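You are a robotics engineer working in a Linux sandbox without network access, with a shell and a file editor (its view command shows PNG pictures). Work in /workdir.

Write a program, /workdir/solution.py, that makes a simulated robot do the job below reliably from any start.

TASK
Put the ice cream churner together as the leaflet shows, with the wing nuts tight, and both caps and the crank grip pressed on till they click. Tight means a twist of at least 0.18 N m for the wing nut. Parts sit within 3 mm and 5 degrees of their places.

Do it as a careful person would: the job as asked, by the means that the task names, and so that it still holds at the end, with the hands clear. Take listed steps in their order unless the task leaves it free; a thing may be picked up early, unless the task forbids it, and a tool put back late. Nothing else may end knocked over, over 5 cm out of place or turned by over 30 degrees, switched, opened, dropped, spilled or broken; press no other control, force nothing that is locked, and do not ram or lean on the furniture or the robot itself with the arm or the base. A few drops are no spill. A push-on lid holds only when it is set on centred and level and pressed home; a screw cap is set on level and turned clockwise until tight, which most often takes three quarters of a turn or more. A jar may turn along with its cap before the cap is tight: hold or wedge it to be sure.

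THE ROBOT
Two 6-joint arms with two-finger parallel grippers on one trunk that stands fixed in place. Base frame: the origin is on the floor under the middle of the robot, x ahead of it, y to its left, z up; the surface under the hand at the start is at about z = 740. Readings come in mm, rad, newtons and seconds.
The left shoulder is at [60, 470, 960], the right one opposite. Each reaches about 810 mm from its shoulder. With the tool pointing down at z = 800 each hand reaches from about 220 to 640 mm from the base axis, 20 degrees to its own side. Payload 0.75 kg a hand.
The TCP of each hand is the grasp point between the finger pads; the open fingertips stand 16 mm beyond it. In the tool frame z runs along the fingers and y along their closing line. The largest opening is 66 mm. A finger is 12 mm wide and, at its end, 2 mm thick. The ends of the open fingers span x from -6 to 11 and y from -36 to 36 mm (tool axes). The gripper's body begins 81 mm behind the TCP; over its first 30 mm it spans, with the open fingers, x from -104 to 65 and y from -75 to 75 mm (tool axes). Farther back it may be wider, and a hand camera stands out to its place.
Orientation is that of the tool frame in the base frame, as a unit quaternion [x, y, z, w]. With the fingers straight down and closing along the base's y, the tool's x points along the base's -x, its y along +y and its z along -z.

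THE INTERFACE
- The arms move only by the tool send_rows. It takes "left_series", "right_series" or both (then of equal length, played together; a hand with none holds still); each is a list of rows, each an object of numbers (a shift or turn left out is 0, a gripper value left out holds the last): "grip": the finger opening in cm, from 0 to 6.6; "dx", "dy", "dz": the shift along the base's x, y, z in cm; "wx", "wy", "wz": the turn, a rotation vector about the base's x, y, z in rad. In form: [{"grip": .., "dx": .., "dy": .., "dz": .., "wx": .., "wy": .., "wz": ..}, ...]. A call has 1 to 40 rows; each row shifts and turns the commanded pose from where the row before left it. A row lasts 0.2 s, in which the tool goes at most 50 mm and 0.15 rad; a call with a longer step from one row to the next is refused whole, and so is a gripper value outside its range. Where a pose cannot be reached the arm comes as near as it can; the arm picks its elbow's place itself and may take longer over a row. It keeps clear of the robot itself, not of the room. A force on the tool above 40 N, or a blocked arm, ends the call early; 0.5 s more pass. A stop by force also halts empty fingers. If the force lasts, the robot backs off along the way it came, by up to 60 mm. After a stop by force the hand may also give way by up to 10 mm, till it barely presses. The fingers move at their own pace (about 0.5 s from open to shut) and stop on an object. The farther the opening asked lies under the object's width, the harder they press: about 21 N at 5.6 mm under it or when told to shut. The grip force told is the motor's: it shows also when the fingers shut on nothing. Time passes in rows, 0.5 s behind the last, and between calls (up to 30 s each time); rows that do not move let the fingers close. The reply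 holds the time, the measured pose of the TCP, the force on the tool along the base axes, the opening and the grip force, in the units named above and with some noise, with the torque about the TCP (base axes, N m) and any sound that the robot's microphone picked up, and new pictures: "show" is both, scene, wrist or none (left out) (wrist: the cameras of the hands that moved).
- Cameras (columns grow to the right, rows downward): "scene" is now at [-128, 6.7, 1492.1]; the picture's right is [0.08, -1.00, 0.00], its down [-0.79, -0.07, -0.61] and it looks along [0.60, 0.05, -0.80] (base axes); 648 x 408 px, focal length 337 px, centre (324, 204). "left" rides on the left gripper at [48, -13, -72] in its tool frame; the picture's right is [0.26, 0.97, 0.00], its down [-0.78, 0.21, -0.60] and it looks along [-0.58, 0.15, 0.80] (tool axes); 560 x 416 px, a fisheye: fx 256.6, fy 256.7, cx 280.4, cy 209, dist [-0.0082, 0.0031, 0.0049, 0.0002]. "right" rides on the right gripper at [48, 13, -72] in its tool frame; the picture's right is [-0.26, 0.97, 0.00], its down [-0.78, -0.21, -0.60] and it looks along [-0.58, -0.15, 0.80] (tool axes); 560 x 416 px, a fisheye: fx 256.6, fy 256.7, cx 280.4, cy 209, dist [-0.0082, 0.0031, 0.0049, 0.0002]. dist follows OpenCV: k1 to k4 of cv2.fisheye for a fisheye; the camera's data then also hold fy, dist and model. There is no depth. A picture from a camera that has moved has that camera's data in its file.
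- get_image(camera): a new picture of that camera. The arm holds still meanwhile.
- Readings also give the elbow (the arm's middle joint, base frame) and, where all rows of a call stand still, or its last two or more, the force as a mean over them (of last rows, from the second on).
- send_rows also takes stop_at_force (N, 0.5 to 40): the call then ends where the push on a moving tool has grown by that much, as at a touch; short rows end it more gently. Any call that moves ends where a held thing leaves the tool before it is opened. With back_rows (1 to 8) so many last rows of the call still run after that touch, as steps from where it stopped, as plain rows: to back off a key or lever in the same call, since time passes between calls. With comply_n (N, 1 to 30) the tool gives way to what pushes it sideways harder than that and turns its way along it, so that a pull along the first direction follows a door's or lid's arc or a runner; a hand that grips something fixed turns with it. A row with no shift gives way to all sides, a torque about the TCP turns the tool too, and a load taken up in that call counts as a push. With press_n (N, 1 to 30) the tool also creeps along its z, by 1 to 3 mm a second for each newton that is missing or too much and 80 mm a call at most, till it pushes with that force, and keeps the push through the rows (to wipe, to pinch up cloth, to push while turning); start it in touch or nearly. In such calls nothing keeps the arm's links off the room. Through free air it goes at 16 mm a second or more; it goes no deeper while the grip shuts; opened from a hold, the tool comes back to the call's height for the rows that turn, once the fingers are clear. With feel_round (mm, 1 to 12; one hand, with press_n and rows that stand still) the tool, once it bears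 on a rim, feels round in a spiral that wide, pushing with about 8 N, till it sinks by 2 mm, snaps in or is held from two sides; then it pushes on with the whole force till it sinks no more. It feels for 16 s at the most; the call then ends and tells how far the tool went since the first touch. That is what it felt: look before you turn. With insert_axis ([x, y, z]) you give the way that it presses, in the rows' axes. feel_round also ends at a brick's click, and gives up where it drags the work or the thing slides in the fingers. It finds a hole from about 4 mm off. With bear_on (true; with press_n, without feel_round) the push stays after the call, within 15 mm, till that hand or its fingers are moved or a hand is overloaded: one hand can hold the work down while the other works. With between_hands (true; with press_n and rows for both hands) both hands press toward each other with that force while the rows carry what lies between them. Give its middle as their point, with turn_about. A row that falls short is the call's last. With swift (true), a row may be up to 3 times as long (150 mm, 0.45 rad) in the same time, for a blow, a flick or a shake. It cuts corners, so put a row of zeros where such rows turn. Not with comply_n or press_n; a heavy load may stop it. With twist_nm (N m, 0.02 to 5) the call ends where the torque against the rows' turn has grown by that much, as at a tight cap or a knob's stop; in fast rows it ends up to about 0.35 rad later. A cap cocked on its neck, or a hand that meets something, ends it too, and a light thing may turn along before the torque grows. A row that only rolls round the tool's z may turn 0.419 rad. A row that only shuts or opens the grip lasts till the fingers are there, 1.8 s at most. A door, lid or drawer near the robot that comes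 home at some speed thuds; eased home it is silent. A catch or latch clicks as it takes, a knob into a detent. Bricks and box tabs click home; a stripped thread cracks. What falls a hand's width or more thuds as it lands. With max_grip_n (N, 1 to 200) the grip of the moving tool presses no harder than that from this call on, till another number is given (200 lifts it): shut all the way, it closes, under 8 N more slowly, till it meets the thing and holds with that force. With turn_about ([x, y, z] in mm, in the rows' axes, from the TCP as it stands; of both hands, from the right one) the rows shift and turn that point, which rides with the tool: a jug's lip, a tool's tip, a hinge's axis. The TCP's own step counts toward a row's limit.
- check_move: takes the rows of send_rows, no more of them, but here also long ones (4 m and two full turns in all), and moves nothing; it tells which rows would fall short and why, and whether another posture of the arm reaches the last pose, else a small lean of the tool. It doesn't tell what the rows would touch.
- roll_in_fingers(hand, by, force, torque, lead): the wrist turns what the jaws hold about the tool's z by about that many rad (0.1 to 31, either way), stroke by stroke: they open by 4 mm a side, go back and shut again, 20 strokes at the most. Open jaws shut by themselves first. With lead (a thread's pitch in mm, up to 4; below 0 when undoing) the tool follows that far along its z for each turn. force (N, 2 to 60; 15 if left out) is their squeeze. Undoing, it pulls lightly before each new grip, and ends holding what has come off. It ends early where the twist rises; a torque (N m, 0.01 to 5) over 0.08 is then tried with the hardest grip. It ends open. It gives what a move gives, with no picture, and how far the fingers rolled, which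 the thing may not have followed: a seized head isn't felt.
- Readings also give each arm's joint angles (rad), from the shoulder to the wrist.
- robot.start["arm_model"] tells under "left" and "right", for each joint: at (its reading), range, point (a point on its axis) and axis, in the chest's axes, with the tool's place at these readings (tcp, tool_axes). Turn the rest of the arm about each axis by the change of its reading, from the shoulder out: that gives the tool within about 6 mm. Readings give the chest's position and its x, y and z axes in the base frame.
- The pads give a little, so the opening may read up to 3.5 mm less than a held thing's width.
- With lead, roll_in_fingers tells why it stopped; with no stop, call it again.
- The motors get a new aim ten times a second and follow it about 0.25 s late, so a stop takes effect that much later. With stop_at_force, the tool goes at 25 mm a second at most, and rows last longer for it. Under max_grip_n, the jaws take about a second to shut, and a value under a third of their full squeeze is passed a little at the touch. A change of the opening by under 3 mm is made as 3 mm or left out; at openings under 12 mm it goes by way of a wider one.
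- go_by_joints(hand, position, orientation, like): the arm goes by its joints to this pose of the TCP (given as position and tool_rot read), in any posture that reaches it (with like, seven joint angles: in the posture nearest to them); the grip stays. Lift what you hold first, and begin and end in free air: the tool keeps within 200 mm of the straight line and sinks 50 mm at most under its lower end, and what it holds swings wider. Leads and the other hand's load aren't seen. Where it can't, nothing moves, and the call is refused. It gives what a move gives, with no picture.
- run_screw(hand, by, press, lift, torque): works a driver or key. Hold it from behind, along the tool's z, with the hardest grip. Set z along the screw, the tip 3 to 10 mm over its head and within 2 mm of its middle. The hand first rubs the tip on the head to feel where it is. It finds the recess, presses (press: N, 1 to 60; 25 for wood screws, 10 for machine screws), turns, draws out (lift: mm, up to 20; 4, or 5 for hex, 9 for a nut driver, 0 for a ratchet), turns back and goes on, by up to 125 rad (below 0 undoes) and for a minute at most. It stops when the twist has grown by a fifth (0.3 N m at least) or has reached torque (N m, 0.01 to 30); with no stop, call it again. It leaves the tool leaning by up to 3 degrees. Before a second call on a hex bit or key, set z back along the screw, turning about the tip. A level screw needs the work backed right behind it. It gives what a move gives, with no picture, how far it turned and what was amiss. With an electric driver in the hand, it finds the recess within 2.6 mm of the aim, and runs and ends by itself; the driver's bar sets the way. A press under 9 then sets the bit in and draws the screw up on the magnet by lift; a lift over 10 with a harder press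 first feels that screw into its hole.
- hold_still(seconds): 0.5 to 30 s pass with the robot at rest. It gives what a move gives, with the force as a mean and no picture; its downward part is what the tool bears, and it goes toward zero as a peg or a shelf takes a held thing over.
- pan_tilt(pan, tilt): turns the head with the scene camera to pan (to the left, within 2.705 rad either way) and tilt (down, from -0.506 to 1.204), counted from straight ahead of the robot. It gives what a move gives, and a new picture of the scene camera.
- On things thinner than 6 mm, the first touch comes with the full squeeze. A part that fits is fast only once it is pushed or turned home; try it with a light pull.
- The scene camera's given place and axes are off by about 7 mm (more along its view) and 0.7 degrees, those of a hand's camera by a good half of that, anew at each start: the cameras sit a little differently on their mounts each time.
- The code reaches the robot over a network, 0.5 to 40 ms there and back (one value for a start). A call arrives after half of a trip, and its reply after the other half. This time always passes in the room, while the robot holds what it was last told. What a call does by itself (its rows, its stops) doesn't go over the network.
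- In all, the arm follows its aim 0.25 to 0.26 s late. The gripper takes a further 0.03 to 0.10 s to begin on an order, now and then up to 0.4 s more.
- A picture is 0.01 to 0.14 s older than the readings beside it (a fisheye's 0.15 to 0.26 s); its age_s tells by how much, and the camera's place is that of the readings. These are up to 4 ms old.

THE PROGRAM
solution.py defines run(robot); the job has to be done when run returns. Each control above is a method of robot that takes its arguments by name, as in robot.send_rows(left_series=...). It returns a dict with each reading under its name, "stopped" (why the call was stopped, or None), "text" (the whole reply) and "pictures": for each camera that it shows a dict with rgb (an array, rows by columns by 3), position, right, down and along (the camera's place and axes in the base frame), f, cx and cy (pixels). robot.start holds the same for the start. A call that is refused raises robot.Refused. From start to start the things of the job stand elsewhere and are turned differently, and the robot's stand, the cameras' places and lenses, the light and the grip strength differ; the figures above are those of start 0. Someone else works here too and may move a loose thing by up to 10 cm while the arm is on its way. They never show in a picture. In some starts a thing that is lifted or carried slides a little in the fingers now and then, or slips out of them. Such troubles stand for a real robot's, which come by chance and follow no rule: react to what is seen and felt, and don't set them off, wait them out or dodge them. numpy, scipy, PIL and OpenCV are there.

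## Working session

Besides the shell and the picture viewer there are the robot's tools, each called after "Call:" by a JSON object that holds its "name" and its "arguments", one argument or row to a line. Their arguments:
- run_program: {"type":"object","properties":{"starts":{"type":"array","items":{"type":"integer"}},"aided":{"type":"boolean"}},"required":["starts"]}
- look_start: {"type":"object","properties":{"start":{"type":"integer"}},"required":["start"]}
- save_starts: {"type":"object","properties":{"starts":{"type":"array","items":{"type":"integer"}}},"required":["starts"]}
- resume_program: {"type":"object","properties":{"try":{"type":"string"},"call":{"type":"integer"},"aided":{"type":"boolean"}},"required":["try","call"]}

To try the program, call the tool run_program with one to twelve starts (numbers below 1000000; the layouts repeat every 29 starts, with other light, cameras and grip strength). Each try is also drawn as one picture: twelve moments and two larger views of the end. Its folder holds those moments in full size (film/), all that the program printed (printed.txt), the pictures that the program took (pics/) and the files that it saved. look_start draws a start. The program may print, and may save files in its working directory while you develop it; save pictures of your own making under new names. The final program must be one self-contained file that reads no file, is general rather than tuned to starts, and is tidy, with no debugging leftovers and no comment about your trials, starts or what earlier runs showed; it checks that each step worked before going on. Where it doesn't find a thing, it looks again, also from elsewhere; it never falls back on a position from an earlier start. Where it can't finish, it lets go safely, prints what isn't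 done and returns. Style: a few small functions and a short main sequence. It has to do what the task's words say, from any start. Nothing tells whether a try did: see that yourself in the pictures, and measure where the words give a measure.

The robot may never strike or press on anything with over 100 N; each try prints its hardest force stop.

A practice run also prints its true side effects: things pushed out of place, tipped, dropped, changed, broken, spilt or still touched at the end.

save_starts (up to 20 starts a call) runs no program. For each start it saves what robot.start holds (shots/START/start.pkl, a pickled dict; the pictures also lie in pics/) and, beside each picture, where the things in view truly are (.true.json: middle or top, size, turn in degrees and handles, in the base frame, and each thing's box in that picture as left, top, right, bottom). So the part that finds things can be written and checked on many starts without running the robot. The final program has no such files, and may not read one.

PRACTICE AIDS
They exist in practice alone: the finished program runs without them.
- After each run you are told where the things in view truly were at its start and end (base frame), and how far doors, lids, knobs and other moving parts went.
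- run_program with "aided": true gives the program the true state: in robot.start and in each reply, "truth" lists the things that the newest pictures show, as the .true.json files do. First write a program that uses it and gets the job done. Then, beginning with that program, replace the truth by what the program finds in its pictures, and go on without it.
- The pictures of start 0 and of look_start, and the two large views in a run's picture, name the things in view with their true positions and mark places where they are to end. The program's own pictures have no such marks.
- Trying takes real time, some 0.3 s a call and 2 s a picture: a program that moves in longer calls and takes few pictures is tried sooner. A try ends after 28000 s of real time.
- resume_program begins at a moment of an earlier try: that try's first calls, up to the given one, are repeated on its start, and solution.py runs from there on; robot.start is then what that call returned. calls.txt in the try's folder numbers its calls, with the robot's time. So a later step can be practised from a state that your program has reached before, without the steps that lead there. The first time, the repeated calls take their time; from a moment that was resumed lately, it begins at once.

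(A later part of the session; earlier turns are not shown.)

```bash
cd /workdir; cat src/arm.py src/kine.py src/hand.py src/parts.py
```

```text
from fit import *
from hand import *


# ---------------------------------------------------------------- one arm

STICKING = np.array([4.4, 11, 8, 3.5, 1.5, 6.5]) * 1e-3
STIFFNESS = np.array([70, 250, 230, 45, 70, 30]) * 1e3
OPEN = 66.0


class Trouble(Exception):
    """A step did not go as planned, and has to be begun anew."""


class Lost(Trouble):
    """Something may no longer be where it was thought to be."""


def read_joints(reply, side):
    """The joint angles, sharpened with the finer reading of the tool's place."""
    q = np.array(reply[side + "_joint angles"])[[0, 1, 3, 4, 5, 6]]
    q = q * np.where([1, 0, 0, 1, 0, 1], -SIDES[side], 1)
    tool = frame(reply[side + "_position"], Rotation.from_quat(reply[side + "_tool_rot"]).as_matrix())
    weights = np.repeat([20, 1700], 3)
    system = np.r_[jacobian(side, q) * weights[:, None], np.eye(6) * 1500]
    return q + np.linalg.lstsq(system, np.r_[gap(forward(side, q), tool) * weights, np.zeros(6)], rcond=None)[0]


def eased(count):
    return (1 - np.cos(np.arange(1, count + 1) * np.pi / count)) / 2


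class Arm:
    """Moves one arm by its true tool pose, making up for its joints' offsets, sag and friction."""

    def __init__(self, robot, side):
        self.robot, self.side = robot, side
        self.mount, self.trim, self.held, self.hold = camera_mount(side), np.zeros(6), None, None
        self.heard = ""
        self.correct(np.zeros(12))
        self.note(robot.start)
        self.resync()

    def correct(self, errors):
        """Takes on the offsets of the six joints and the step by which the arm's base is off."""
        self.errors, self.offsets = errors, errors[:6]
        self.base = nudged(frame(shoulder(self.side)), errors[6:]) @ frame(-shoulder(self.side))

    def note(self, reply):
        self.reply, self.q, self.opening = reply, read_joints(reply, self.side), reply[self.side + "_opening"]
        self.stopped = reply.get("stopped") or ("out of reach" if "out of reach" in reply["text"] else None)
        self.heard += reply["text"].partition("heard:")[2]
        if self.stopped:
            self.aim, self.synced = self.q, False

    def resync(self):
        """Makes the commanded pose a known one again."""
        self.aim, self.synced = self.q + self.sag(self.q), True
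        tool = forward(self.side, self.aim)
        with suppress(self.robot.Refused):
            self.note(self.robot.go_by_joints(hand=self.side, position=list(tool[:3, 3]),
                                              orientation=list(Rotation.from_matrix(tool[:3, :3]).as_quat())))

    def pose(self, q):
        return self.base @ forward(self.side, q + self.offsets)

    def angles(self, tools):
        return backward(self.side, inv(self.base) @ tools) - self.offsets

    @property
    def tool(self):
        return self.pose(self.q)

    def sag(self, q):
        reach = UPPER[2] * np.sin(q[1]) + UPPER[0] * np.cos(q[1])
        return self.trim - np.array([0, 10 + reach / 20, 10, 0, 3, 0]) * 1e-3

    def send(self, aims, grip=None, **options):
        rows = []
        for start, end in zip([self.aim, *aims], aims):
            pace = np.linalg.norm((jacobian(self.side, (start + end) / 2) @ (end - start)).reshape(2, 3), axis=1)
            count = int((pace / (40, 0.13 if (end - start)[:5].any() else 0.41)).max()) + 1
            poses = [forward(self.side, q) for q in np.linspace(start, end, count + 1)]
            rows += [dict(zip(("dx", "dy", "dz", "wx", "wy", "wz"), gap(a, b) * np.repeat([0.1, 1], 3)))
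                     for a, b in zip(poses, poses[1:])]
        if grip is not None:
            rows[0] = {**rows[0], "grip": np.clip(grip, 0, OPEN) / 10}
        self.aim = aims[-1]
        for start in range(0, len(rows), 40):
            self.note(self.robot.send_rows(**{self.side + "_series": rows[start:start + 40]}, **options))
            if self.stopped and "torque grew" not in self.stopped:
                raise Lost(self.stopped)

    def follow(self, path, **options):
        """Goes through the postures, leading each joint by its friction, and ends with the joints slack."""
        aims, at, way = [], self.q, np.zeros(6)
        for q in path:
            moves = abs(q - at) > 3e-3
            way, at = np.where(moves, np.sign(q - at), way), np.where(moves, q, at)
            aims.append(q + self.sag(q) + way * STICKING)
        self.send(aims + [aims[-1], path[-1] + self.sag(path[-1])], **options)

    def alight(self, tool, within=0.8, tries=4):
        """Comes down exactly on a tool pose: every joint arrives moving, so that its friction is known."""
        goal = self.angles(tool)
        moves = jacobian(self.side, goal + self.offsets)[:3]
        rise = np.array([5, 0, -8, 0, 0, 6]) * 1e-3
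        rise[[1, 3, 4]] = np.linalg.solve(moves[:, [1, 3, 4]], 8 * Z - moves @ rise)
        lead = np.sign(rise) * STICKING
        for _ in range(tries):
            end = goal + self.sag(goal) - lead
            self.send([end + (rise + 2 * lead) * share for share in (1.3, 1.3, 0.9, 0.6, 0.35, 0.2, 0.1, 0)])
            miss = gap(self.tool, tool)
            if miss[2] < -4 and self.reply[self.side + "_wrist_force"][2] > 15:
                raise Lost("the hand is held up")
            self.trim += np.clip(goal - self.q, -0.015, 0.015) * 0.5
            if norm(miss[:3] * (1, 1, 0.4)) < within:
                return

    def glide(self, *goals):
        """Goes by the joints from posture to posture."""
        if not self.synced:
            self.resync()
        path = []
        for start, goal in zip((self.q, *goals), goals):
            poses = [forward(self.side, q) for q in np.linspace(start, goal, 9)]
            steps = np.array([gap(a, b) for a, b in zip(poses, poses[1:])]).reshape(8, 2, 3)
            count = int((np.linalg.norm(steps, axis=2) * 8 / (24, 0.075)).max()) + 2
            path += [start + (goal - start) * share for share in eased(count)]
        self.follow(path)

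    def slide(self, tool, pace=12.0, **options):
        """Goes straight to a tool pose, by about pace mm a row."""
        start = self.tool
        step = gap(start, tool)
        count = int(max(norm(step[:3]) / pace, norm(step[3:]) / 0.06)) + 1
        self.follow([self.angles(nudged(start, step * share)) for share in eased(count)], **options)

    def press(self, tool, force):
        """Pushes straight down at a tool pose, then eases off."""
        q = self.angles(tool)
        rest, push = q + self.sag(q), -jacobian(self.side, q + self.offsets)[2] * force / STIFFNESS
        self.send([rest + push * share for share in (0.15, 0.3, 0.45, 0.6, 0.75, 0.9, 1, 1, 1, 1, 0.7, 0.4, 0.15)])

    def roll(self, angle, pivot, pace=0.125, **options):
        """Turns the last joint, while the first and the fifth keep a point of the upright tool in its place."""
        aims = self.aim + np.outer(np.linspace(0, angle, int(abs(angle) / pace) + 2), np.eye(6)[5])
        drift = np.array([apply(forward(self.side, q), pivot)[:2] for q in aims])
        aims[:, [0, 4]] -= (drift - drift[0]) @ np.linalg.inv(jacobian(self.side, self.aim)[:2, [0, 4]]).T
        self.send(list(aims[1:]), **options)

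    def grip(self, opening, **options):
        self.send([self.aim] * 2, grip=opening, **options)

    def look(self):
        self.send([self.aim], show="wrist")
        view = View(self.reply["pictures"][self.side], self.tool @ self.mount)
        mask_fingers(view, self.mount, self.opening)
        view.arm, view.q, view.tool = self, self.q, self.tool
        return view

    def over(self, heading, radius, height, tilt=0.0, roll=0.0, aside=0.0):
        """The posture that holds the tool so far out from the shoulder; headings count away from the middle."""
        s = SIDES[self.side]
        at = (*(shoulder(self.side)[:2] + polar(radius, heading * s)), height)
        return self.angles(tool_pose(at, (heading + aside) * s, tilt, roll * s))

    def home(self):
        return self.over(0.3, 260, 1080)
from geom import *


# ---------------------------------------------------------------- kinematics

SIDES = {"left": 1, "right": -1}
UPPER, FORE, HAND = np.array([59.55, 0, 300]), 300.0, 199.75
LOWEST = np.array([-2.6, -1.5, 0.40, -2.0, 0.15, -2.95])
HIGHEST = np.array([2.6, 1.24, 2.9, 2.0, 2.1, 2.95])


def shoulder(side):
    return np.array([60, 470 * SIDES[side], 960.0])


def links(side, q):
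    """The frames of the six joints and of the tool."""
    steps = ((shoulder(side), Z, q[0]), (0 * X, Y, q[1]), (UPPER, Y, q[2] - np.pi / 2), (0 * X, X, q[3]),
             (FORE * X, Y, q[4]), (0 * X, X, q[5]), (HAND * X, Y, np.pi / 2))
    frames = [np.eye(4)]
    for at, axis, angle in steps:
        frames.append(frames[-1] @ frame(at, axis * angle))
    return frames[1:]


def forward(side, q):
    return links(side, q)[-1]


def jacobian(side, q):
    *joints, tool = links(side, q)
    axes = [joint[:3, i] for joint, i in zip(joints, (2, 1, 1, 0, 1, 0))]
    return np.array([np.r_[np.cross(a, tool[:3, 3] - j[:3, 3]), a] for a, j in zip(axes, joints)]).T


def backward(side, tools):
    """The joint angles for one tool pose or an array of them, with the elbow up and the wrist bent down."""
    x, y, z = np.moveaxis(tools[..., :3, 3] - HAND * tools[..., :3, 2] - shoulder(side), -1, 0)
    upper, crank, span = norm(UPPER), np.arctan2(UPPER[0], UPPER[2]), np.sqrt(x * x + y * y + z * z)
    lift = np.arccos(np.clip((upper ** 2 + span ** 2 - FORE ** 2) / (2 * upper * span), -1, 1))
    fold = np.arccos(np.clip((upper ** 2 + FORE ** 2 - span ** 2) / (2 * upper * FORE), -1, 1))
    q = [np.arctan2(y, x), np.arctan2(np.hypot(x, y), z) - lift - crank, np.pi - fold + crank]
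    c0, s0, c, s = np.cos(q[0]), np.sin(q[0]), np.sin(q[1] + q[2]), -np.cos(q[1] + q[2])
    forearm = np.moveaxis([[c0 * c, s0 * c, -s], [-s0, c0, 0 * s], [c0 * s, s0 * s, c]], (0, 1), (-2, -1))
    m = forearm @ tools[..., :3, :3]
    return np.stack(q + [np.arctan2(m[..., 1, 2], -m[..., 2, 2]), np.arccos(np.clip(m[..., 0, 2], -1, 1)),
                         np.arctan2(m[..., 0, 1], -m[..., 0, 0])], -1)


def leeway(q):
    """How far a posture is from the nearest joint limit (rad, below zero if beyond it)."""
    return np.minimum(q - LOWEST, HIGHEST - q).min(-1)


def tool_pose(at, heading, tilt=0.0, roll=0.0):
    """The tool pointing down, tilted toward the heading, then rolled about its own axis."""
    return frame(at, Z * heading) @ turned(Y, np.pi - tilt) @ turned(Z, roll)


def heading_to(side, point):
    return np.arctan2(point[1] - shoulder(side)[1], point[0] - shoulder(side)[0])
from shapes import *
from kine import *


# ---------------------------------------------------------------- the hand (tool frame)

PINCH = np.array([2.7, 0, 13.0])
WEDGE = [(7.6, 0, 16.7), (-2.1, 0, 16.5), (-27.4, 6.9, -53.2), (17.2, 5.6, -35), (7.6, 1.7, 16.7),
         (-2.1, 1.7, 16.5), (17.7, 24.7, -35), (-27.4, 24, -53.2)]
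KNUCKLE = [(x, y, z) for y in (6, 26.5) for x, z in
           ((17.5, -36), (24, -45), (25.5, -52), (22, -58), (18, -81), (-22, -81), (-27.4, -56))]


def camera_mount(side):
    s = SIDES[side]
    axes = np.array([[0.2565 * s, 0.9666, 0], [-0.7757, 0.2057 * s, -0.5966], [-0.5766, 0.1531 * s, 0.8025]])
    return frame((48.3, -12.8 * s, -72.1), Rotation.from_matrix(axes.T).as_matrix())


def both_fingers(corners, opening):
    return [(np.array(corners) + Y * opening / 2) * (1, s, 1) for s in (1, -1)]


@cache
def fingers(opening, piece=tuple(WEDGE)):
    return Shape(*[Hull(corners) for corners in both_fingers(piece, opening)], spacing=1.2)


def mask_fingers(view, mount, opening):
    """Marks the pixels that show the fingers as not clear."""
    for piece in (WEDGE, KNUCKLE):
        points = fingers(round(opening), tuple(piece)).points
        for finger in (points[points[:, 1] >= 0], points[points[:, 1] <= 0]):
            view.cover(apply(view.pose @ inv(mount), finger))
from shapes import *


# ---------------------------------------------------------------- the parts (mm, each standing as it is fitted)

POST, POST_TOP, TUB_FLOOR = 90.0, 150.0, 11.7
AXLE, CRANK = np.array([0, -55.4]), np.array([29.0, 0])


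def pin(radius, low, high, at=(0, 0), taper=4.0):
    return spun((0, low), (radius, low), (radius, high - taper), (0.45 * radius, high), (0, high), at=at)


def teeth(count, tip, root, phase=0.0):
    flank = [(root, 2.1), ((root + tip) / 2, 1.8), (tip, 0.8)]
    corners = [(r, -w) for r, w in flank] + flank[::-1]
    return [polar(r, phase + 2 * np.pi * k / count + w / r) for k in range(count) for r, w in corners]


def square(half):
    return [(half, half), (-half, half), (-half, -half), (half, -half)]


def quarters(count=4):
    return [turned(Z, 2 * np.pi * k / count) for k in range(count)]


ARC = np.radians(np.linspace(-39.5, 39.5, 13))
WING = [(6.9, 2.6), (13, 6), (17, 16.2), (14.9, 20), (9.8, 19), (5.8, 11.8)]
SHAPES = {
    "tub": Shape(
        spun((0, 0), (78, 0), (78, 13), (78.6, 13), (78.6, 23), (78, 23), (78, 64.5), (78.6, 64.5), (78.6, 74.5),
             (78, 74.5), (78, 89.5), (69.7, 89.5), (69.7, TUB_FLOOR), (0, TUB_FLOOR)),
        spun((43, TUB_FLOOR), (45, TUB_FLOOR), (45, 18), (43, 18)),
        *[box(51, 69.7, -1.8, 1.8, TUB_FLOOR, 68.5, turn) for turn in quarters()],
        *[box(78, 100, -11, 11, 49, 85.5, turn) for turn in quarters(2)],
        *[rod(7, 85.5, POST_TOP, (x, 0)) for x in (POST, -POST)],
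        *[pin(2.9, POST_TOP, 166, (x, 0), 2.5) for x in (POST, -POST)], spacing=2.5),
    "pack": Shape(Solid(np.r_[polar(67, ARC), polar(46, ARC[::-1])], (0, 96)), rod(5, 96, 99, (56.4, 0)), spacing=2),
    "can": Shape(spun((0, 0), (42, 0), (42, 115), (41, 115), (41, 1.5), (0, 1.5)), spacing=2),
    "dasher": Shape(
        rod(5, 0, 141), Solid(square(3), (141, 159)), pin(2.4, 159, 172, taper=2.3),
        *[box(29.5, 38, -1.5, 1.5, 0, 88.2, turn) for turn in quarters()],
        *[box(5, 29.5, -1.5, 1.5, low, high, turn) for turn in quarters()
          for low, high in ((0, 6.7), (39.7, 48), (81.3, 88.2))]),
    "lid": Shape(spun((5.4, 0), (40, 0), (40, 6), (44, 6), (44, 10), (12.7, 10), (12.7, 26), (5.4, 26))),
    "bridge": Shape(
        Solid([(-103, 17), (-103, -17), (-15, -17), (-15, -69.5), (15, -69.5), (15, -17), (103, -17), (103, 17)],
              (0, 8)),
        rod(8, 8, 9, AXLE), pin(4, 9, 38, AXLE), mark(circle(5.4), 8),
        *[mark(circle(3.4, at=(x, 0)), 8) for x in (POST, -POST)], spacing=1.2),
    "large gear": Shape(Solid(teeth(32, 42, 36.9, np.pi / 32), (0, 8)), rod(10.5, 8, 20), mark(circle(4.2), 20),
                        pin(2.9, 8, 28, CRANK), spacing=1.2),
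    "small gear": Shape(Solid(teeth(12, 17, 12), (0, 8)), rod(9.5, 8, 20), mark(square(3.2), 20), spacing=0.8),
    "nut": Shape(spun((3.2, 0), (7.4, 0), (6.1, 11.2), (3.2, 11.2)),
                 *[Solid(WING, (-1.6, 1.6), turn @ turned(X, np.pi / 2)) for turn in quarters(2)], spacing=0.7),
    "grip": Shape(spun((3, 0), (9.5, 0), (9.5, 43), (7.5, 45), (0, 45), (0, 20), (3, 20)), spacing=1),
    "black cap": Shape(rod(8.8, 0, 16, tip=2), spacing=0.8),
    "white cap": Shape(rod(7.5, 0, 16, tip=2), spacing=0.8),
    "rest": Shape(*[box(48.7, 61, -30, 30, 0, 12.5, turn) for turn in quarters(2)], box(-49, 49, -8.4, 8.4, 0, 3)),
}
```

```bash
cd /workdir; cat src/things.py src/fit.py src/view.py
```

```text
from fit import *
from parts import *


# ---------------------------------------------------------------- finding the parts

STANDING, LYING, UPENDED = np.eye(4), turned(X, np.pi / 2), turned(X, np.pi)
Kind = namedtuple("Kind", "count tint period starts stances")
KINDS = {  # the turn after which a kind looks the same, the turns to try, and how it may lie, as laid out first
    "tub": Kind(1, "wood", np.pi, 8, [STANDING]),
    "pack": Kind(4, "blue", 2 * np.pi, 6, [STANDING, turned(Y, np.pi / 2), turned(Y, -np.pi / 2)]),
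    "large gear": Kind(1, "brass", 2 * np.pi, 1, [STANDING]), "lid": Kind(1, "white", 0, 1, [STANDING]),
    "bridge": Kind(1, "red", 2 * np.pi, 4, [STANDING]), "can": Kind(1, "dark", 0, 1, [STANDING, LYING]),
    "dasher": Kind(1, "white", np.pi / 2, 3, [STANDING, LYING @ turned(Z, np.pi / 4)]),
    "small gear": Kind(1, "brass", np.pi / 2, 1, [STANDING]), "rest": Kind(1, "wood", np.pi, 4, [STANDING]),
    "grip": Kind(1, "wood", 0, 1, [LYING, STANDING]), "white cap": Kind(1, "white", 0, 1, [STANDING, LYING]),
    "black cap": Kind(1, "dark", 0, 1, [STANDING, LYING]),
    "nut": Kind(2, "steel", np.pi, 4, [turned(X, 1.69), STANDING])}
ALIKE = {"large gear": quarters(32), "small gear": quarters(12)[:3], "grip": [np.eye(4), frame(Z * 45, X * np.pi)]}
CELL = 4.0
GROUND = lattice((100, -800), (1000, 900), CELL)


class Thing:
    seated = tight = False
    score = votes = 0

    def __init__(self, kind, pose):
        self.kind, self.shape, self.pose = kind, SHAPES[kind], pose

    @property
    def middle(self):
        return apply(self.pose, self.shape.middle)

    @property
    def least(self):
        """The share of its edges that pictures have to show for it to count as there."""
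        return {"tub": 0.28, "can": 0.28, "dasher": 0.34, "bridge": 0.34}.get(self.kind, 0.37)

    def freedom(self, shift, swing):
        """The spread of its pose as it lies on the table or sits in the churner."""
        loose = {"bridge": 0.5, "nut": 0.3}.get(self.kind, 0) * (not self.seated)
        spins = KINDS[self.kind].period or lean_of(self.pose) > 0.5
        spread = np.diag([shift, shift, shift * loose, swing * loose, swing * loose, swing * bool(spins)])
        if self.kind == "bridge" and self.seated:
            spread[3:, 3] = 0.06 * self.pose[:3, 0]
        return about(self.middle - self.pose[:3, 3]) @ spread[:, spread.any(0)]


def orient(views, thing, others=()):
    """Chooses among the poses in which a thing looks nearly alike, by the last of its solids, which tells them apart."""
    if thing.kind not in ALIKE:
        return
    sign, votes = Shape(thing.shape.solids[-1], spacing=0.5), np.zeros(len(ALIKE[thing.kind]))
    for i, turn in enumerate(ALIKE[thing.kind]):
        pose = thing.pose @ turn
        if thing.kind == "grip":
            pose = Fit(views, sign, pose, (1, 1, 0.5, 0, 0, 0), others, wide=False).pose
        for view in views:
            trace = Trace(view, sign, pose, [(thing.shape, pose), *others], 2000)
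            if len(trace.index):
                votes[i] += (trace.misfits(1.2)[1] - 0.2) @ trace.lengths
    best = (thing.votes + votes).argmax()
    thing.pose, thing.votes = thing.pose @ ALIKE[thing.kind][best], np.roll(thing.votes + votes, -best)


def solids(things, but=None):
    return [(t.shape, t.pose) for t in things if t is not but]


def on_plan(plan, points):
    """What a plan of the ground holds at these points."""
    return sample(plan, (points[..., 1::-1] - GROUND[0, 0, ::-1]) / CELL)


class Table:
    """A plan of the table: where it is bare, and where it is open, that is clear of the leaflet."""

    def __init__(self, views):
        seen = np.sort([sample(v.colour("table") * v.clear, v.pixels(level(GROUND, TABLE))) for v in views], 0)
        self.bare = seen[-1 - len(views) // 8:].mean(0)
        bare = cv2.morphologyEx(np.uint8(self.bare > 0.4), cv2.MORPH_OPEN, np.ones((5, 5)))
        outline = max(cv2.findContours(bare, cv2.RETR_EXTERNAL, cv2.CHAIN_APPROX_SIMPLE)[0], key=cv2.contourArea)
        self.top = cv2.fillConvexPoly(bare * 0, cv2.convexHull(outline), 1)
        hidden = (1 - bare) * (GROUND[..., 0] > 560) * np.maximum.accumulate(self.top)
        self.leaflet = cv2.morphologyEx(hidden, cv2.MORPH_OPEN, np.ones((10, 85)), borderValue=0)
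        self.leaflet = np.maximum.accumulate(cv2.dilate(self.leaflet, np.ones((5, 25))) * hidden)
        self.open = self.vacant = cv2.erode(self.top * (1 - self.leaflet), np.ones((3, 3)))

    def avoid(self, point):
        """Keeps whatever covers the table near a point from being taken as room to set things down."""
        covered = cv2.morphologyEx(np.uint8(self.bare < 0.4), cv2.MORPH_OPEN, np.ones((2, 2)))
        self.vacant = self.vacant * (1 - covered * (np.linalg.norm(GROUND - point[:2], axis=2) < 125))


def unexplained(view, table, things):
    """Which pixels show neither the room nor the robot nor one of these things."""
    free = view.clear * on_plan(table.open, view.on_level(lattice((0, 0), view.clear.shape, 1)[..., ::-1], TABLE))
    for thing in things:
        for solid in thing.shape.solids:
            pixels = view.pixels(apply(thing.pose, solid.ends[:, 0]))
            if abs(pixels).max() < 1500:
                cv2.fillConvexPoly(free, cv2.convexHull(np.int32(pixels)), 0)
    return np.float32(cv2.erode(free, np.ones((3, 3))))


def guesses(views, table, kind, known, stance):
    """Poses on the table in which a thing of that kind would cover its colour, the best first."""
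    shape, rng = SHAPES[kind], np.random.default_rng(0)
    body = shape.filling[:60] if kind != "can" else level(np.r_[circle(38, 12), circle(15, 4)], 114)
    height = TABLE - apply(stance, shape.points)[:, 2].min() + 12 * (kind == "bridge")
    lying = frame((*-apply(stance, body).mean(0)[:2], height)) @ stance
    body, outline = apply(lying, body), apply(lying, shape.points)
    ring = outline[(outline[:, :2] @ circle(1, 12).T).argmax(0)] + level(circle(7, 12), 0)
    masks = [unexplained(view, table, known) for view in views]
    layers = [np.dstack([view.colour(KINDS[kind].tint) * mask, mask]) for view, mask in zip(views, masks)]

    def paint(points):
        like, seen = sum(sample(layer, view.pixels(points)) for view, layer in zip(views, layers)).T
        return (like / (seen + 0.3 * np.sqrt(len(views)))).T

    def merit(places):
        turns, shifts = Rotation.from_rotvec(places[:, 2:] * -Z).as_matrix(), level(places[:, None, :2], 0)
        return paint(body @ turns + shifts).mean(1) * (0.1 + on_plan(table.bare, ring @ turns + shifts).mean(1))

    size = np.linalg.norm(body[:, :2], axis=1).mean()
    heat = cv2.GaussianBlur(paint(level(GROUND, body[:, 2].mean())), (0, 0), size / CELL / 2) * table.open
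    peaks = np.argwhere((heat == cv2.dilate(heat, np.ones((int(size / 3) + 5,) * 2))) & (heat > 0.04))
    found = []
    for cell in peaks[np.argsort(-heat[tuple(peaks.T)])][:8]:
        places = np.c_[GROUND[tuple(cell)] + rng.normal(0, 2 + size / 4, (300, 2)), rng.uniform(0, 7, 300)]
        places = np.repeat(places[np.argsort(-merit(places))[:10]], 20, 0) + rng.normal(0, (2, 2, 0.1), (200, 3))
        merits = merit(places)
        found.append((merits.max(), upright(*places[merits.argmax()], 0) @ lying))
    return sorted(found, key=lambda guess: -guess[0])


def best_views(views, thing, count):
    """The views that show most of the thing."""
    points = apply(thing.pose, thing.shape.filling[:30])
    shown = [sample(v.clear, v.pixels(points)).mean() ** 2 / norm(v.pose[:3, 3] - thing.middle) for v in views]
    return [views[i] for i in np.argsort(shown)[::-1][:count]]


def settle(views, thing, others, shift, swing, all_round=False):
    """Fits a thing to the views, if asked from several turns about its middle, and tells how well it fits."""
    views, fits, kind = best_views(views, thing, 4), [], KINDS[thing.kind]
    period, starts = (2 * np.pi, 2 * kind.starts) if lean_of(thing.pose) > 0.7 else (kind.period, kind.starts)
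    for angle in np.arange(starts if all_round else 1) * period / starts:
        start = Thing(thing.kind, frame(thing.middle, Z * angle) @ frame(-thing.middle) @ thing.pose)
        fits.append(Fit(views, thing.shape, start.pose, start.freedom(shift, swing), solids(others, thing)))
    best = max(fits, key=lambda fit: fit.score)
    unhidden = sum(len(Trace(view, thing.shape, best.pose).index) for view in views)
    thing.pose, thing.score = best.pose, best.score * min(1, best.seen / (0.6 * unhidden + 1))
    return thing.score


def find(views, table, kind, known, stances):
    """One more thing of a kind, or None if the views show none."""
    found = []
    for stance in stances:
        options, tried = guesses(views, table, kind, known, stance), []
        for merit, pose in options:
            if merit > 0.4 * options[0][0] and not any(thing.score > 0.52 for _, thing in tried):
                thing = Thing(kind, pose)
                tried.append((merit * settle(views, thing, known, 8, 0.25, all_round=True) ** 3, thing))
        found += tried
    thing = max(found, key=lambda pair: pair[0], default=(0, None))[1]
    return thing if thing and thing.score > thing.least + 0.03 else None
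from view import *


# ---------------------------------------------------------------- fitting shapes to pictures

BINS = 8


def edge_maps(view):
    """Edge strength in per cent by direction, at the blurs 4, 2 and 1 px."""
    if view.maps is None:
        gx, gy = (cv2.Sobel(view.tone, -1, i, 1 - i) / 8 for i in (1, 0))
        xx, xy, yy = (gx * gx).sum(2), (gx * gy).sum(2), (gy * gy).sum(2)
        strength = np.sqrt(xx + yy) + 1e-6
        layers = []
        for c, s in polar(1, np.arange(BINS) * np.pi / BINS):
            aligned = np.float32((c * c * xx + 2 * c * s * xy + s * s * yy) / strength ** 2) ** 4
            layers.append(aligned * strength ** 2 / (strength ** 2 + 0.15) * view.clear)
        sharp = np.stack(layers, -1)
        sharp = 100 * sharp - 50 * cv2.blur(sharp, (9, 9))
        view.maps = {1: np.int8(sharp)}
        for blur in (2, 4):
            wide = cv2.dilate(sharp, np.ones((blur + 1, blur + 1)))
            view.maps[blur] = np.int8(cv2.GaussianBlur(wide, (0, 0), blur * 0.6))
    return view.maps


class Trace:
    """The visible edge points of a posed shape, and how their pixels move with the pose."""

    def __init__(self, view, shape, pose, others=(), most=400):
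        self.view, self.index = view, visible_edges(view, shape, pose, others, most)
        self.local, self.pieces = shape.points[self.index], shape.pieces[self.index]
        self.move_to(pose)

    def move_to(self, pose):
        points = apply(pose, self.local)
        self.pixels, self.normals, self.lengths = across(self.view, points, self.pieces @ pose[:3, :3].T)
        self.weights = np.minimum(self.lengths, 2 * np.median(self.lengths) if len(points) else 1)
        self.weights /= self.weights.sum() + 1e-9
        arms = points - pose[:3, 3]
        shifts = np.array([np.broadcast_to(e, arms.shape) for e in (X, Y, Z)] + [np.cross(e, arms) for e in (X, Y, Z)])
        self.motion = (self.view.pixels(points + 1e-3 * shifts) - self.pixels) / 1e-3
        self.slopes = np.einsum("knj,nj->nk", self.motion, self.normals)

    def scores(self, steps, blur):
        """How well the edges lie on the picture's after each of these steps."""
        maps = edge_maps(self.view)[blur]
        spots = np.float32(steps) @ np.float32(self.motion.reshape(6, -1)) + np.float32(self.pixels.ravel() + 0.5)
        columns = np.clip(spots[:, 0::2], 0, maps.shape[1] - 1).astype(np.int32)
        rows = np.clip(spots[:, 1::2], 0, maps.shape[0] - 1).astype(np.int32)
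        bins = np.round(np.arctan2(self.normals[:, 1], self.normals[:, 0]) * BINS / np.pi).astype(np.int32) % BINS
        return maps.take((rows * maps.shape[1] + columns) * BINS + bins) @ np.float32(self.weights)

    def misfits(self, reach):
        """For each point the offset of the nearest good edge, and the trust in it."""
        offsets, slope = contrast(self.view, self.pixels, self.normals, reach + 1)
        a, b, c = slope[:, :-2], slope[:, 1:-1], slope[:, 2:]
        places = offsets[1:-1] + 0.25 * (a - c) / np.minimum(a - 2 * b + c, -1e-6)
        trust = ((b > a) & (b >= c)) * b ** 2 / (b ** 2 + 0.1) / (1 + (2 * places / reach) ** 2) ** 2
        best = np.arange(len(trust)), trust.argmax(1)
        return places[best], trust[best]

    def evidence(self, reach):
        """What the edges tell about a step of the pose: the two sides of its normal equations."""
        misfit, trust = self.misfits(reach)
        weighted = self.slopes.T * trust * self.weights * 300
        return weighted @ self.slopes, weighted @ misfit


def search(traces, spread, offset, rng):
    """The step within the spread that lays the edges best, by a population that narrows down."""
    stiffness = sum((t.slopes @ spread).T * t.weights @ (t.slopes @ spread) for t in traces) / len(traces)
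    reach = np.sqrt(np.trace(stiffness))
    crowd = rng.standard_normal((int(np.clip(reach * 250, 600, 4000)), spread.shape[1])) * 1.2 - offset
    crowd[0] = 0
    for blur, jitter in ((4, 2.5), (4, 1.5), (2, 1.2), (2, 0.8), (1, 0.6), (1, 0.3))[0 if reach > 4 else 2:]:
        merit = sum(t.scores(crowd @ spread.T, blur) for t in traces) - ((crowd + offset) ** 2).sum(1) / 2
        best = crowd[np.argsort(-merit)[:len(crowd) // 12]]
        shape = np.linalg.cholesky(np.linalg.inv(stiffness / jitter ** 2 + 4 * np.eye(len(stiffness))))
        crowd = np.r_[best, np.repeat(best, 10, 0) + rng.standard_normal((10 * len(best), len(shape))) @ shape.T]
    return crowd[0]


class Fit:
    """The pose of a shape as one or more views show it.

    The spread says how far the guess may be off: six deviations, or the columns of a matrix.
    """

    def __init__(self, views, shape, guess, spread, others=(), wide=True):
        views = views if isinstance(views, list) else [views]
        spread = np.diag(spread)[:, np.array(spread) > 0] if np.ndim(spread) == 1 else spread
        self.pose, self.score, self.seen, self.known = guess, 0.0, 0, np.zeros((6, 6))
        offset, rng = np.zeros(spread.shape[1]), np.random.default_rng(0)
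        for reaches in ((), (), (2.5, 2), (1.5, 1.2, 1.2))[0 if wide else 2:]:
            traces = [t for t in (Trace(v, shape, self.pose, others) for v in views) if len(t.index) > 11]
            if not traces:
                return
            if not reaches:
                offset = offset + search(traces, spread, offset, rng)
                self.pose = nudged(guess, spread @ offset)
            for reach in reaches:
                offset = offset + self.refine(traces, spread, offset, reach)
                self.pose = nudged(guess, spread @ offset)
                for trace in traces:
                    trace.move_to(self.pose)
        self.score = np.mean([t.misfits(2.0)[1] @ t.weights for t in traces])
        self.seen, self.strain = sum(len(t.index) for t in traces), norm(offset)

    def refine(self, traces, spread, offset, reach):
        self.known, pull = map(sum, zip(*(trace.evidence(reach) for trace in traces)))
        return np.linalg.solve(spread.T @ self.known @ spread + np.eye(len(offset)), spread.T @ pull - offset)


def camera_spread(view, pose, shift, swing):
    """The spread of a thing's seeming pose when the camera's own is unsure."""
    arm = pose[:3, 3] - view.pose[:3, 3]
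    return np.array([np.r_[e * shift, 0, 0, 0] for e in (X, Y, Z)]
                    + [np.r_[np.cross(e, arm), e] * swing for e in (X, Y, Z)]).T
from shapes import *


# ---------------------------------------------------------------- pictures

TINTS = {  # log red/green, log blue/green and log green against the table top: mean and scatter
    "table": ((0, 0, 0), (0.09, 0.07, 1.2)), "wood": ((0.66, -0.4, -0.15), (0.17, 0.15, 0.6)),
    "blue": ((-0.44, 0.38, -0.2), (0.2, 0.12, 0.6)), "red": ((1.35, -0.05, -0.7), (0.35, 0.15, 0.6)),
    "brass": ((0.42, -0.24, 0.45), (0.13, 0.08, 0.45)), "white": ((0.36, 0, 0.65), (0.13, 0.08, 0.3)),
    "steel": ((0.32, 0.03, 0.2), (0.13, 0.08, 0.7)), "dark": ((0.36, 0.02, -0.65), (0.13, 0.08, 0.35))}


class View:
    """One picture, with its lens and the pose of its camera."""

    def __init__(self, picture, pose=None):
        self.picture, self.rgb, self.likeness, self.maps = picture, picture["rgb"], {}, None
        self.focal = np.array([picture["f"], picture.get("fy", picture["f"])])
        self.centre = np.array([picture["cx"], picture["cy"]]) - 0.5
        self.dist = picture.get("dist")
        self.pose, self.arm = self.stated(picture) if pose is None else pose, None
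        self.tone = cv2.GaussianBlur(np.sqrt(self.rgb.astype(np.float32) + 8), (0, 0), 0.6)
        self.clear = np.ones(self.rgb.shape[:2], np.uint8)
        if self.dist is not None:
            self.clear = cv2.circle(self.clear * 0, tuple(self.centre.astype(int)), 272, 1, -1)

    @staticmethod
    def stated(picture):
        axes = Rotation.from_matrix(np.array([picture[k] for k in ("right", "down", "along")]).T)
        return frame(picture["position"], axes.as_matrix())

    def bend(self, angle):
        return angle * (1 + sum(k * angle ** (2 * i + 2) for i, k in enumerate(self.dist)))

    def pixels(self, points):
        p = apply(inv(self.pose), points)
        if self.dist is None:
            return p[..., :2] / np.maximum(p[..., 2:], 1e-3) * self.focal + self.centre
        side = np.maximum(np.hypot(p[..., :1], p[..., 1:2]), 1e-9)
        return p[..., :2] / side * self.bend(np.arctan2(side, p[..., 2:])) * self.focal + self.centre

    def rays(self, pixels):
        p = (np.asarray(pixels, float) - self.centre) / self.focal
        side = np.maximum(np.linalg.norm(p, axis=-1, keepdims=True), 1e-9)
        angle = np.arctan(side) if self.dist is None else side * side / self.bend(side)
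        return np.concatenate([p / side * np.sin(angle), np.cos(angle)], -1) @ self.pose[:3, :3].T

    def cover(self, points, border=5):
        """Marks the outline around these points as not clear."""
        outline = cv2.convexHull(np.int32(np.round(self.pixels(points))))
        cv2.polylines(cv2.fillConvexPoly(self.clear, outline, 0), [outline], True, 0, border)
        self.maps = None

    def colour(self, tint):
        """How much each pixel looks like that tint, from 0 to 1."""
        if tint not in self.likeness:
            red, green, blue = cv2.split(np.log(cv2.GaussianBlur(np.float32(self.rgb), (0, 0), 0.7) + 4))
            colours = np.dstack([red - green, blue - green, green])
            near = colours[(self.clear > 0) & (green > 3.7)][::7]
            top = np.array([-0.32, -0.09, 0])
            for width in (0.25, 0.15, 0.1, 0.07):
                top = np.median(np.r_[near[np.linalg.norm((near - top)[:, :2], axis=1) < width], [top]], 0)
            mean, scatter = np.float32(TINTS[tint])
            distance = (((colours - np.float32(top) - mean) / scatter) ** 2).sum(2)
            self.likeness[tint] = np.uint8(255 * np.exp(-distance / 2) + 0.5)
        return self.likeness[tint] / np.float32(255)

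    def on_level(self, pixels, z):
        """Where these pixels meet the level plane at height z."""
        rays = self.rays(pixels)
        return self.pose[:3, 3] + rays * (z - self.pose[2, 3]) / np.minimum(rays[..., 2:], -0.02)


def sample(image, pixels):
    spots = np.float32(pixels).reshape(-1, pixels.shape[-2], 2)
    values = cv2.remap(image, spots, None, cv2.INTER_LINEAR, borderMode=cv2.BORDER_CONSTANT)
    return values.reshape(pixels.shape[:-1] + image.shape[2:])


def visible_edges(view, shape, pose, others=(), most=500):
    """The indices of the edge points of a posed shape that the view shows."""
    eye = apply(inv(pose), view.pose[:3, 3])
    index = shape.showing(eye)
    index = index[sample(view.clear, view.pixels(apply(pose, shape.points[index]))) > 0] if len(index) else index
    index = index[::1 + len(index) // (2 * most)]
    for other, place in [(shape, pose), *others]:
        there = inv(place) @ pose
        lifted = shape.points[index] + 0.45 * unit(shape.faces[index].sum(1))
        index = index[~other.blocks(apply(there, lifted), apply(there, eye))]
    return index[::1 + len(index) // most]


def across(view, points, pieces):
    """Pixels of edge points, the directions across their edges and the pixel lengths they stand for."""
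    pixels = view.pixels(points)
    along = view.pixels(points + pieces) - pixels
    return pixels, unit(along)[:, ::-1] * (1, -1), np.linalg.norm(along, axis=1)


def contrast(view, pixels, normals, reach, step=0.5):
    """How sharply the picture changes across each edge, at offsets from -reach to reach."""
    offsets = np.arange(-reach - step, reach + 1.5 * step, step)
    line = pixels[:, None] + normals[:, None] * offsets[:, None]
    side = normals[:, None, ::-1] * (1, -1)
    tones = sum(sample(view.tone, line + side * s) for s in (-1.2, 0, 1.2)) / 3
    slope = np.linalg.norm(tones[:, 2:] - tones[:, :-2], axis=2) / (2 * step)
    return offsets[1:-1], slope * (sample(view.clear, line[:, 1:-1]) > 0)
```

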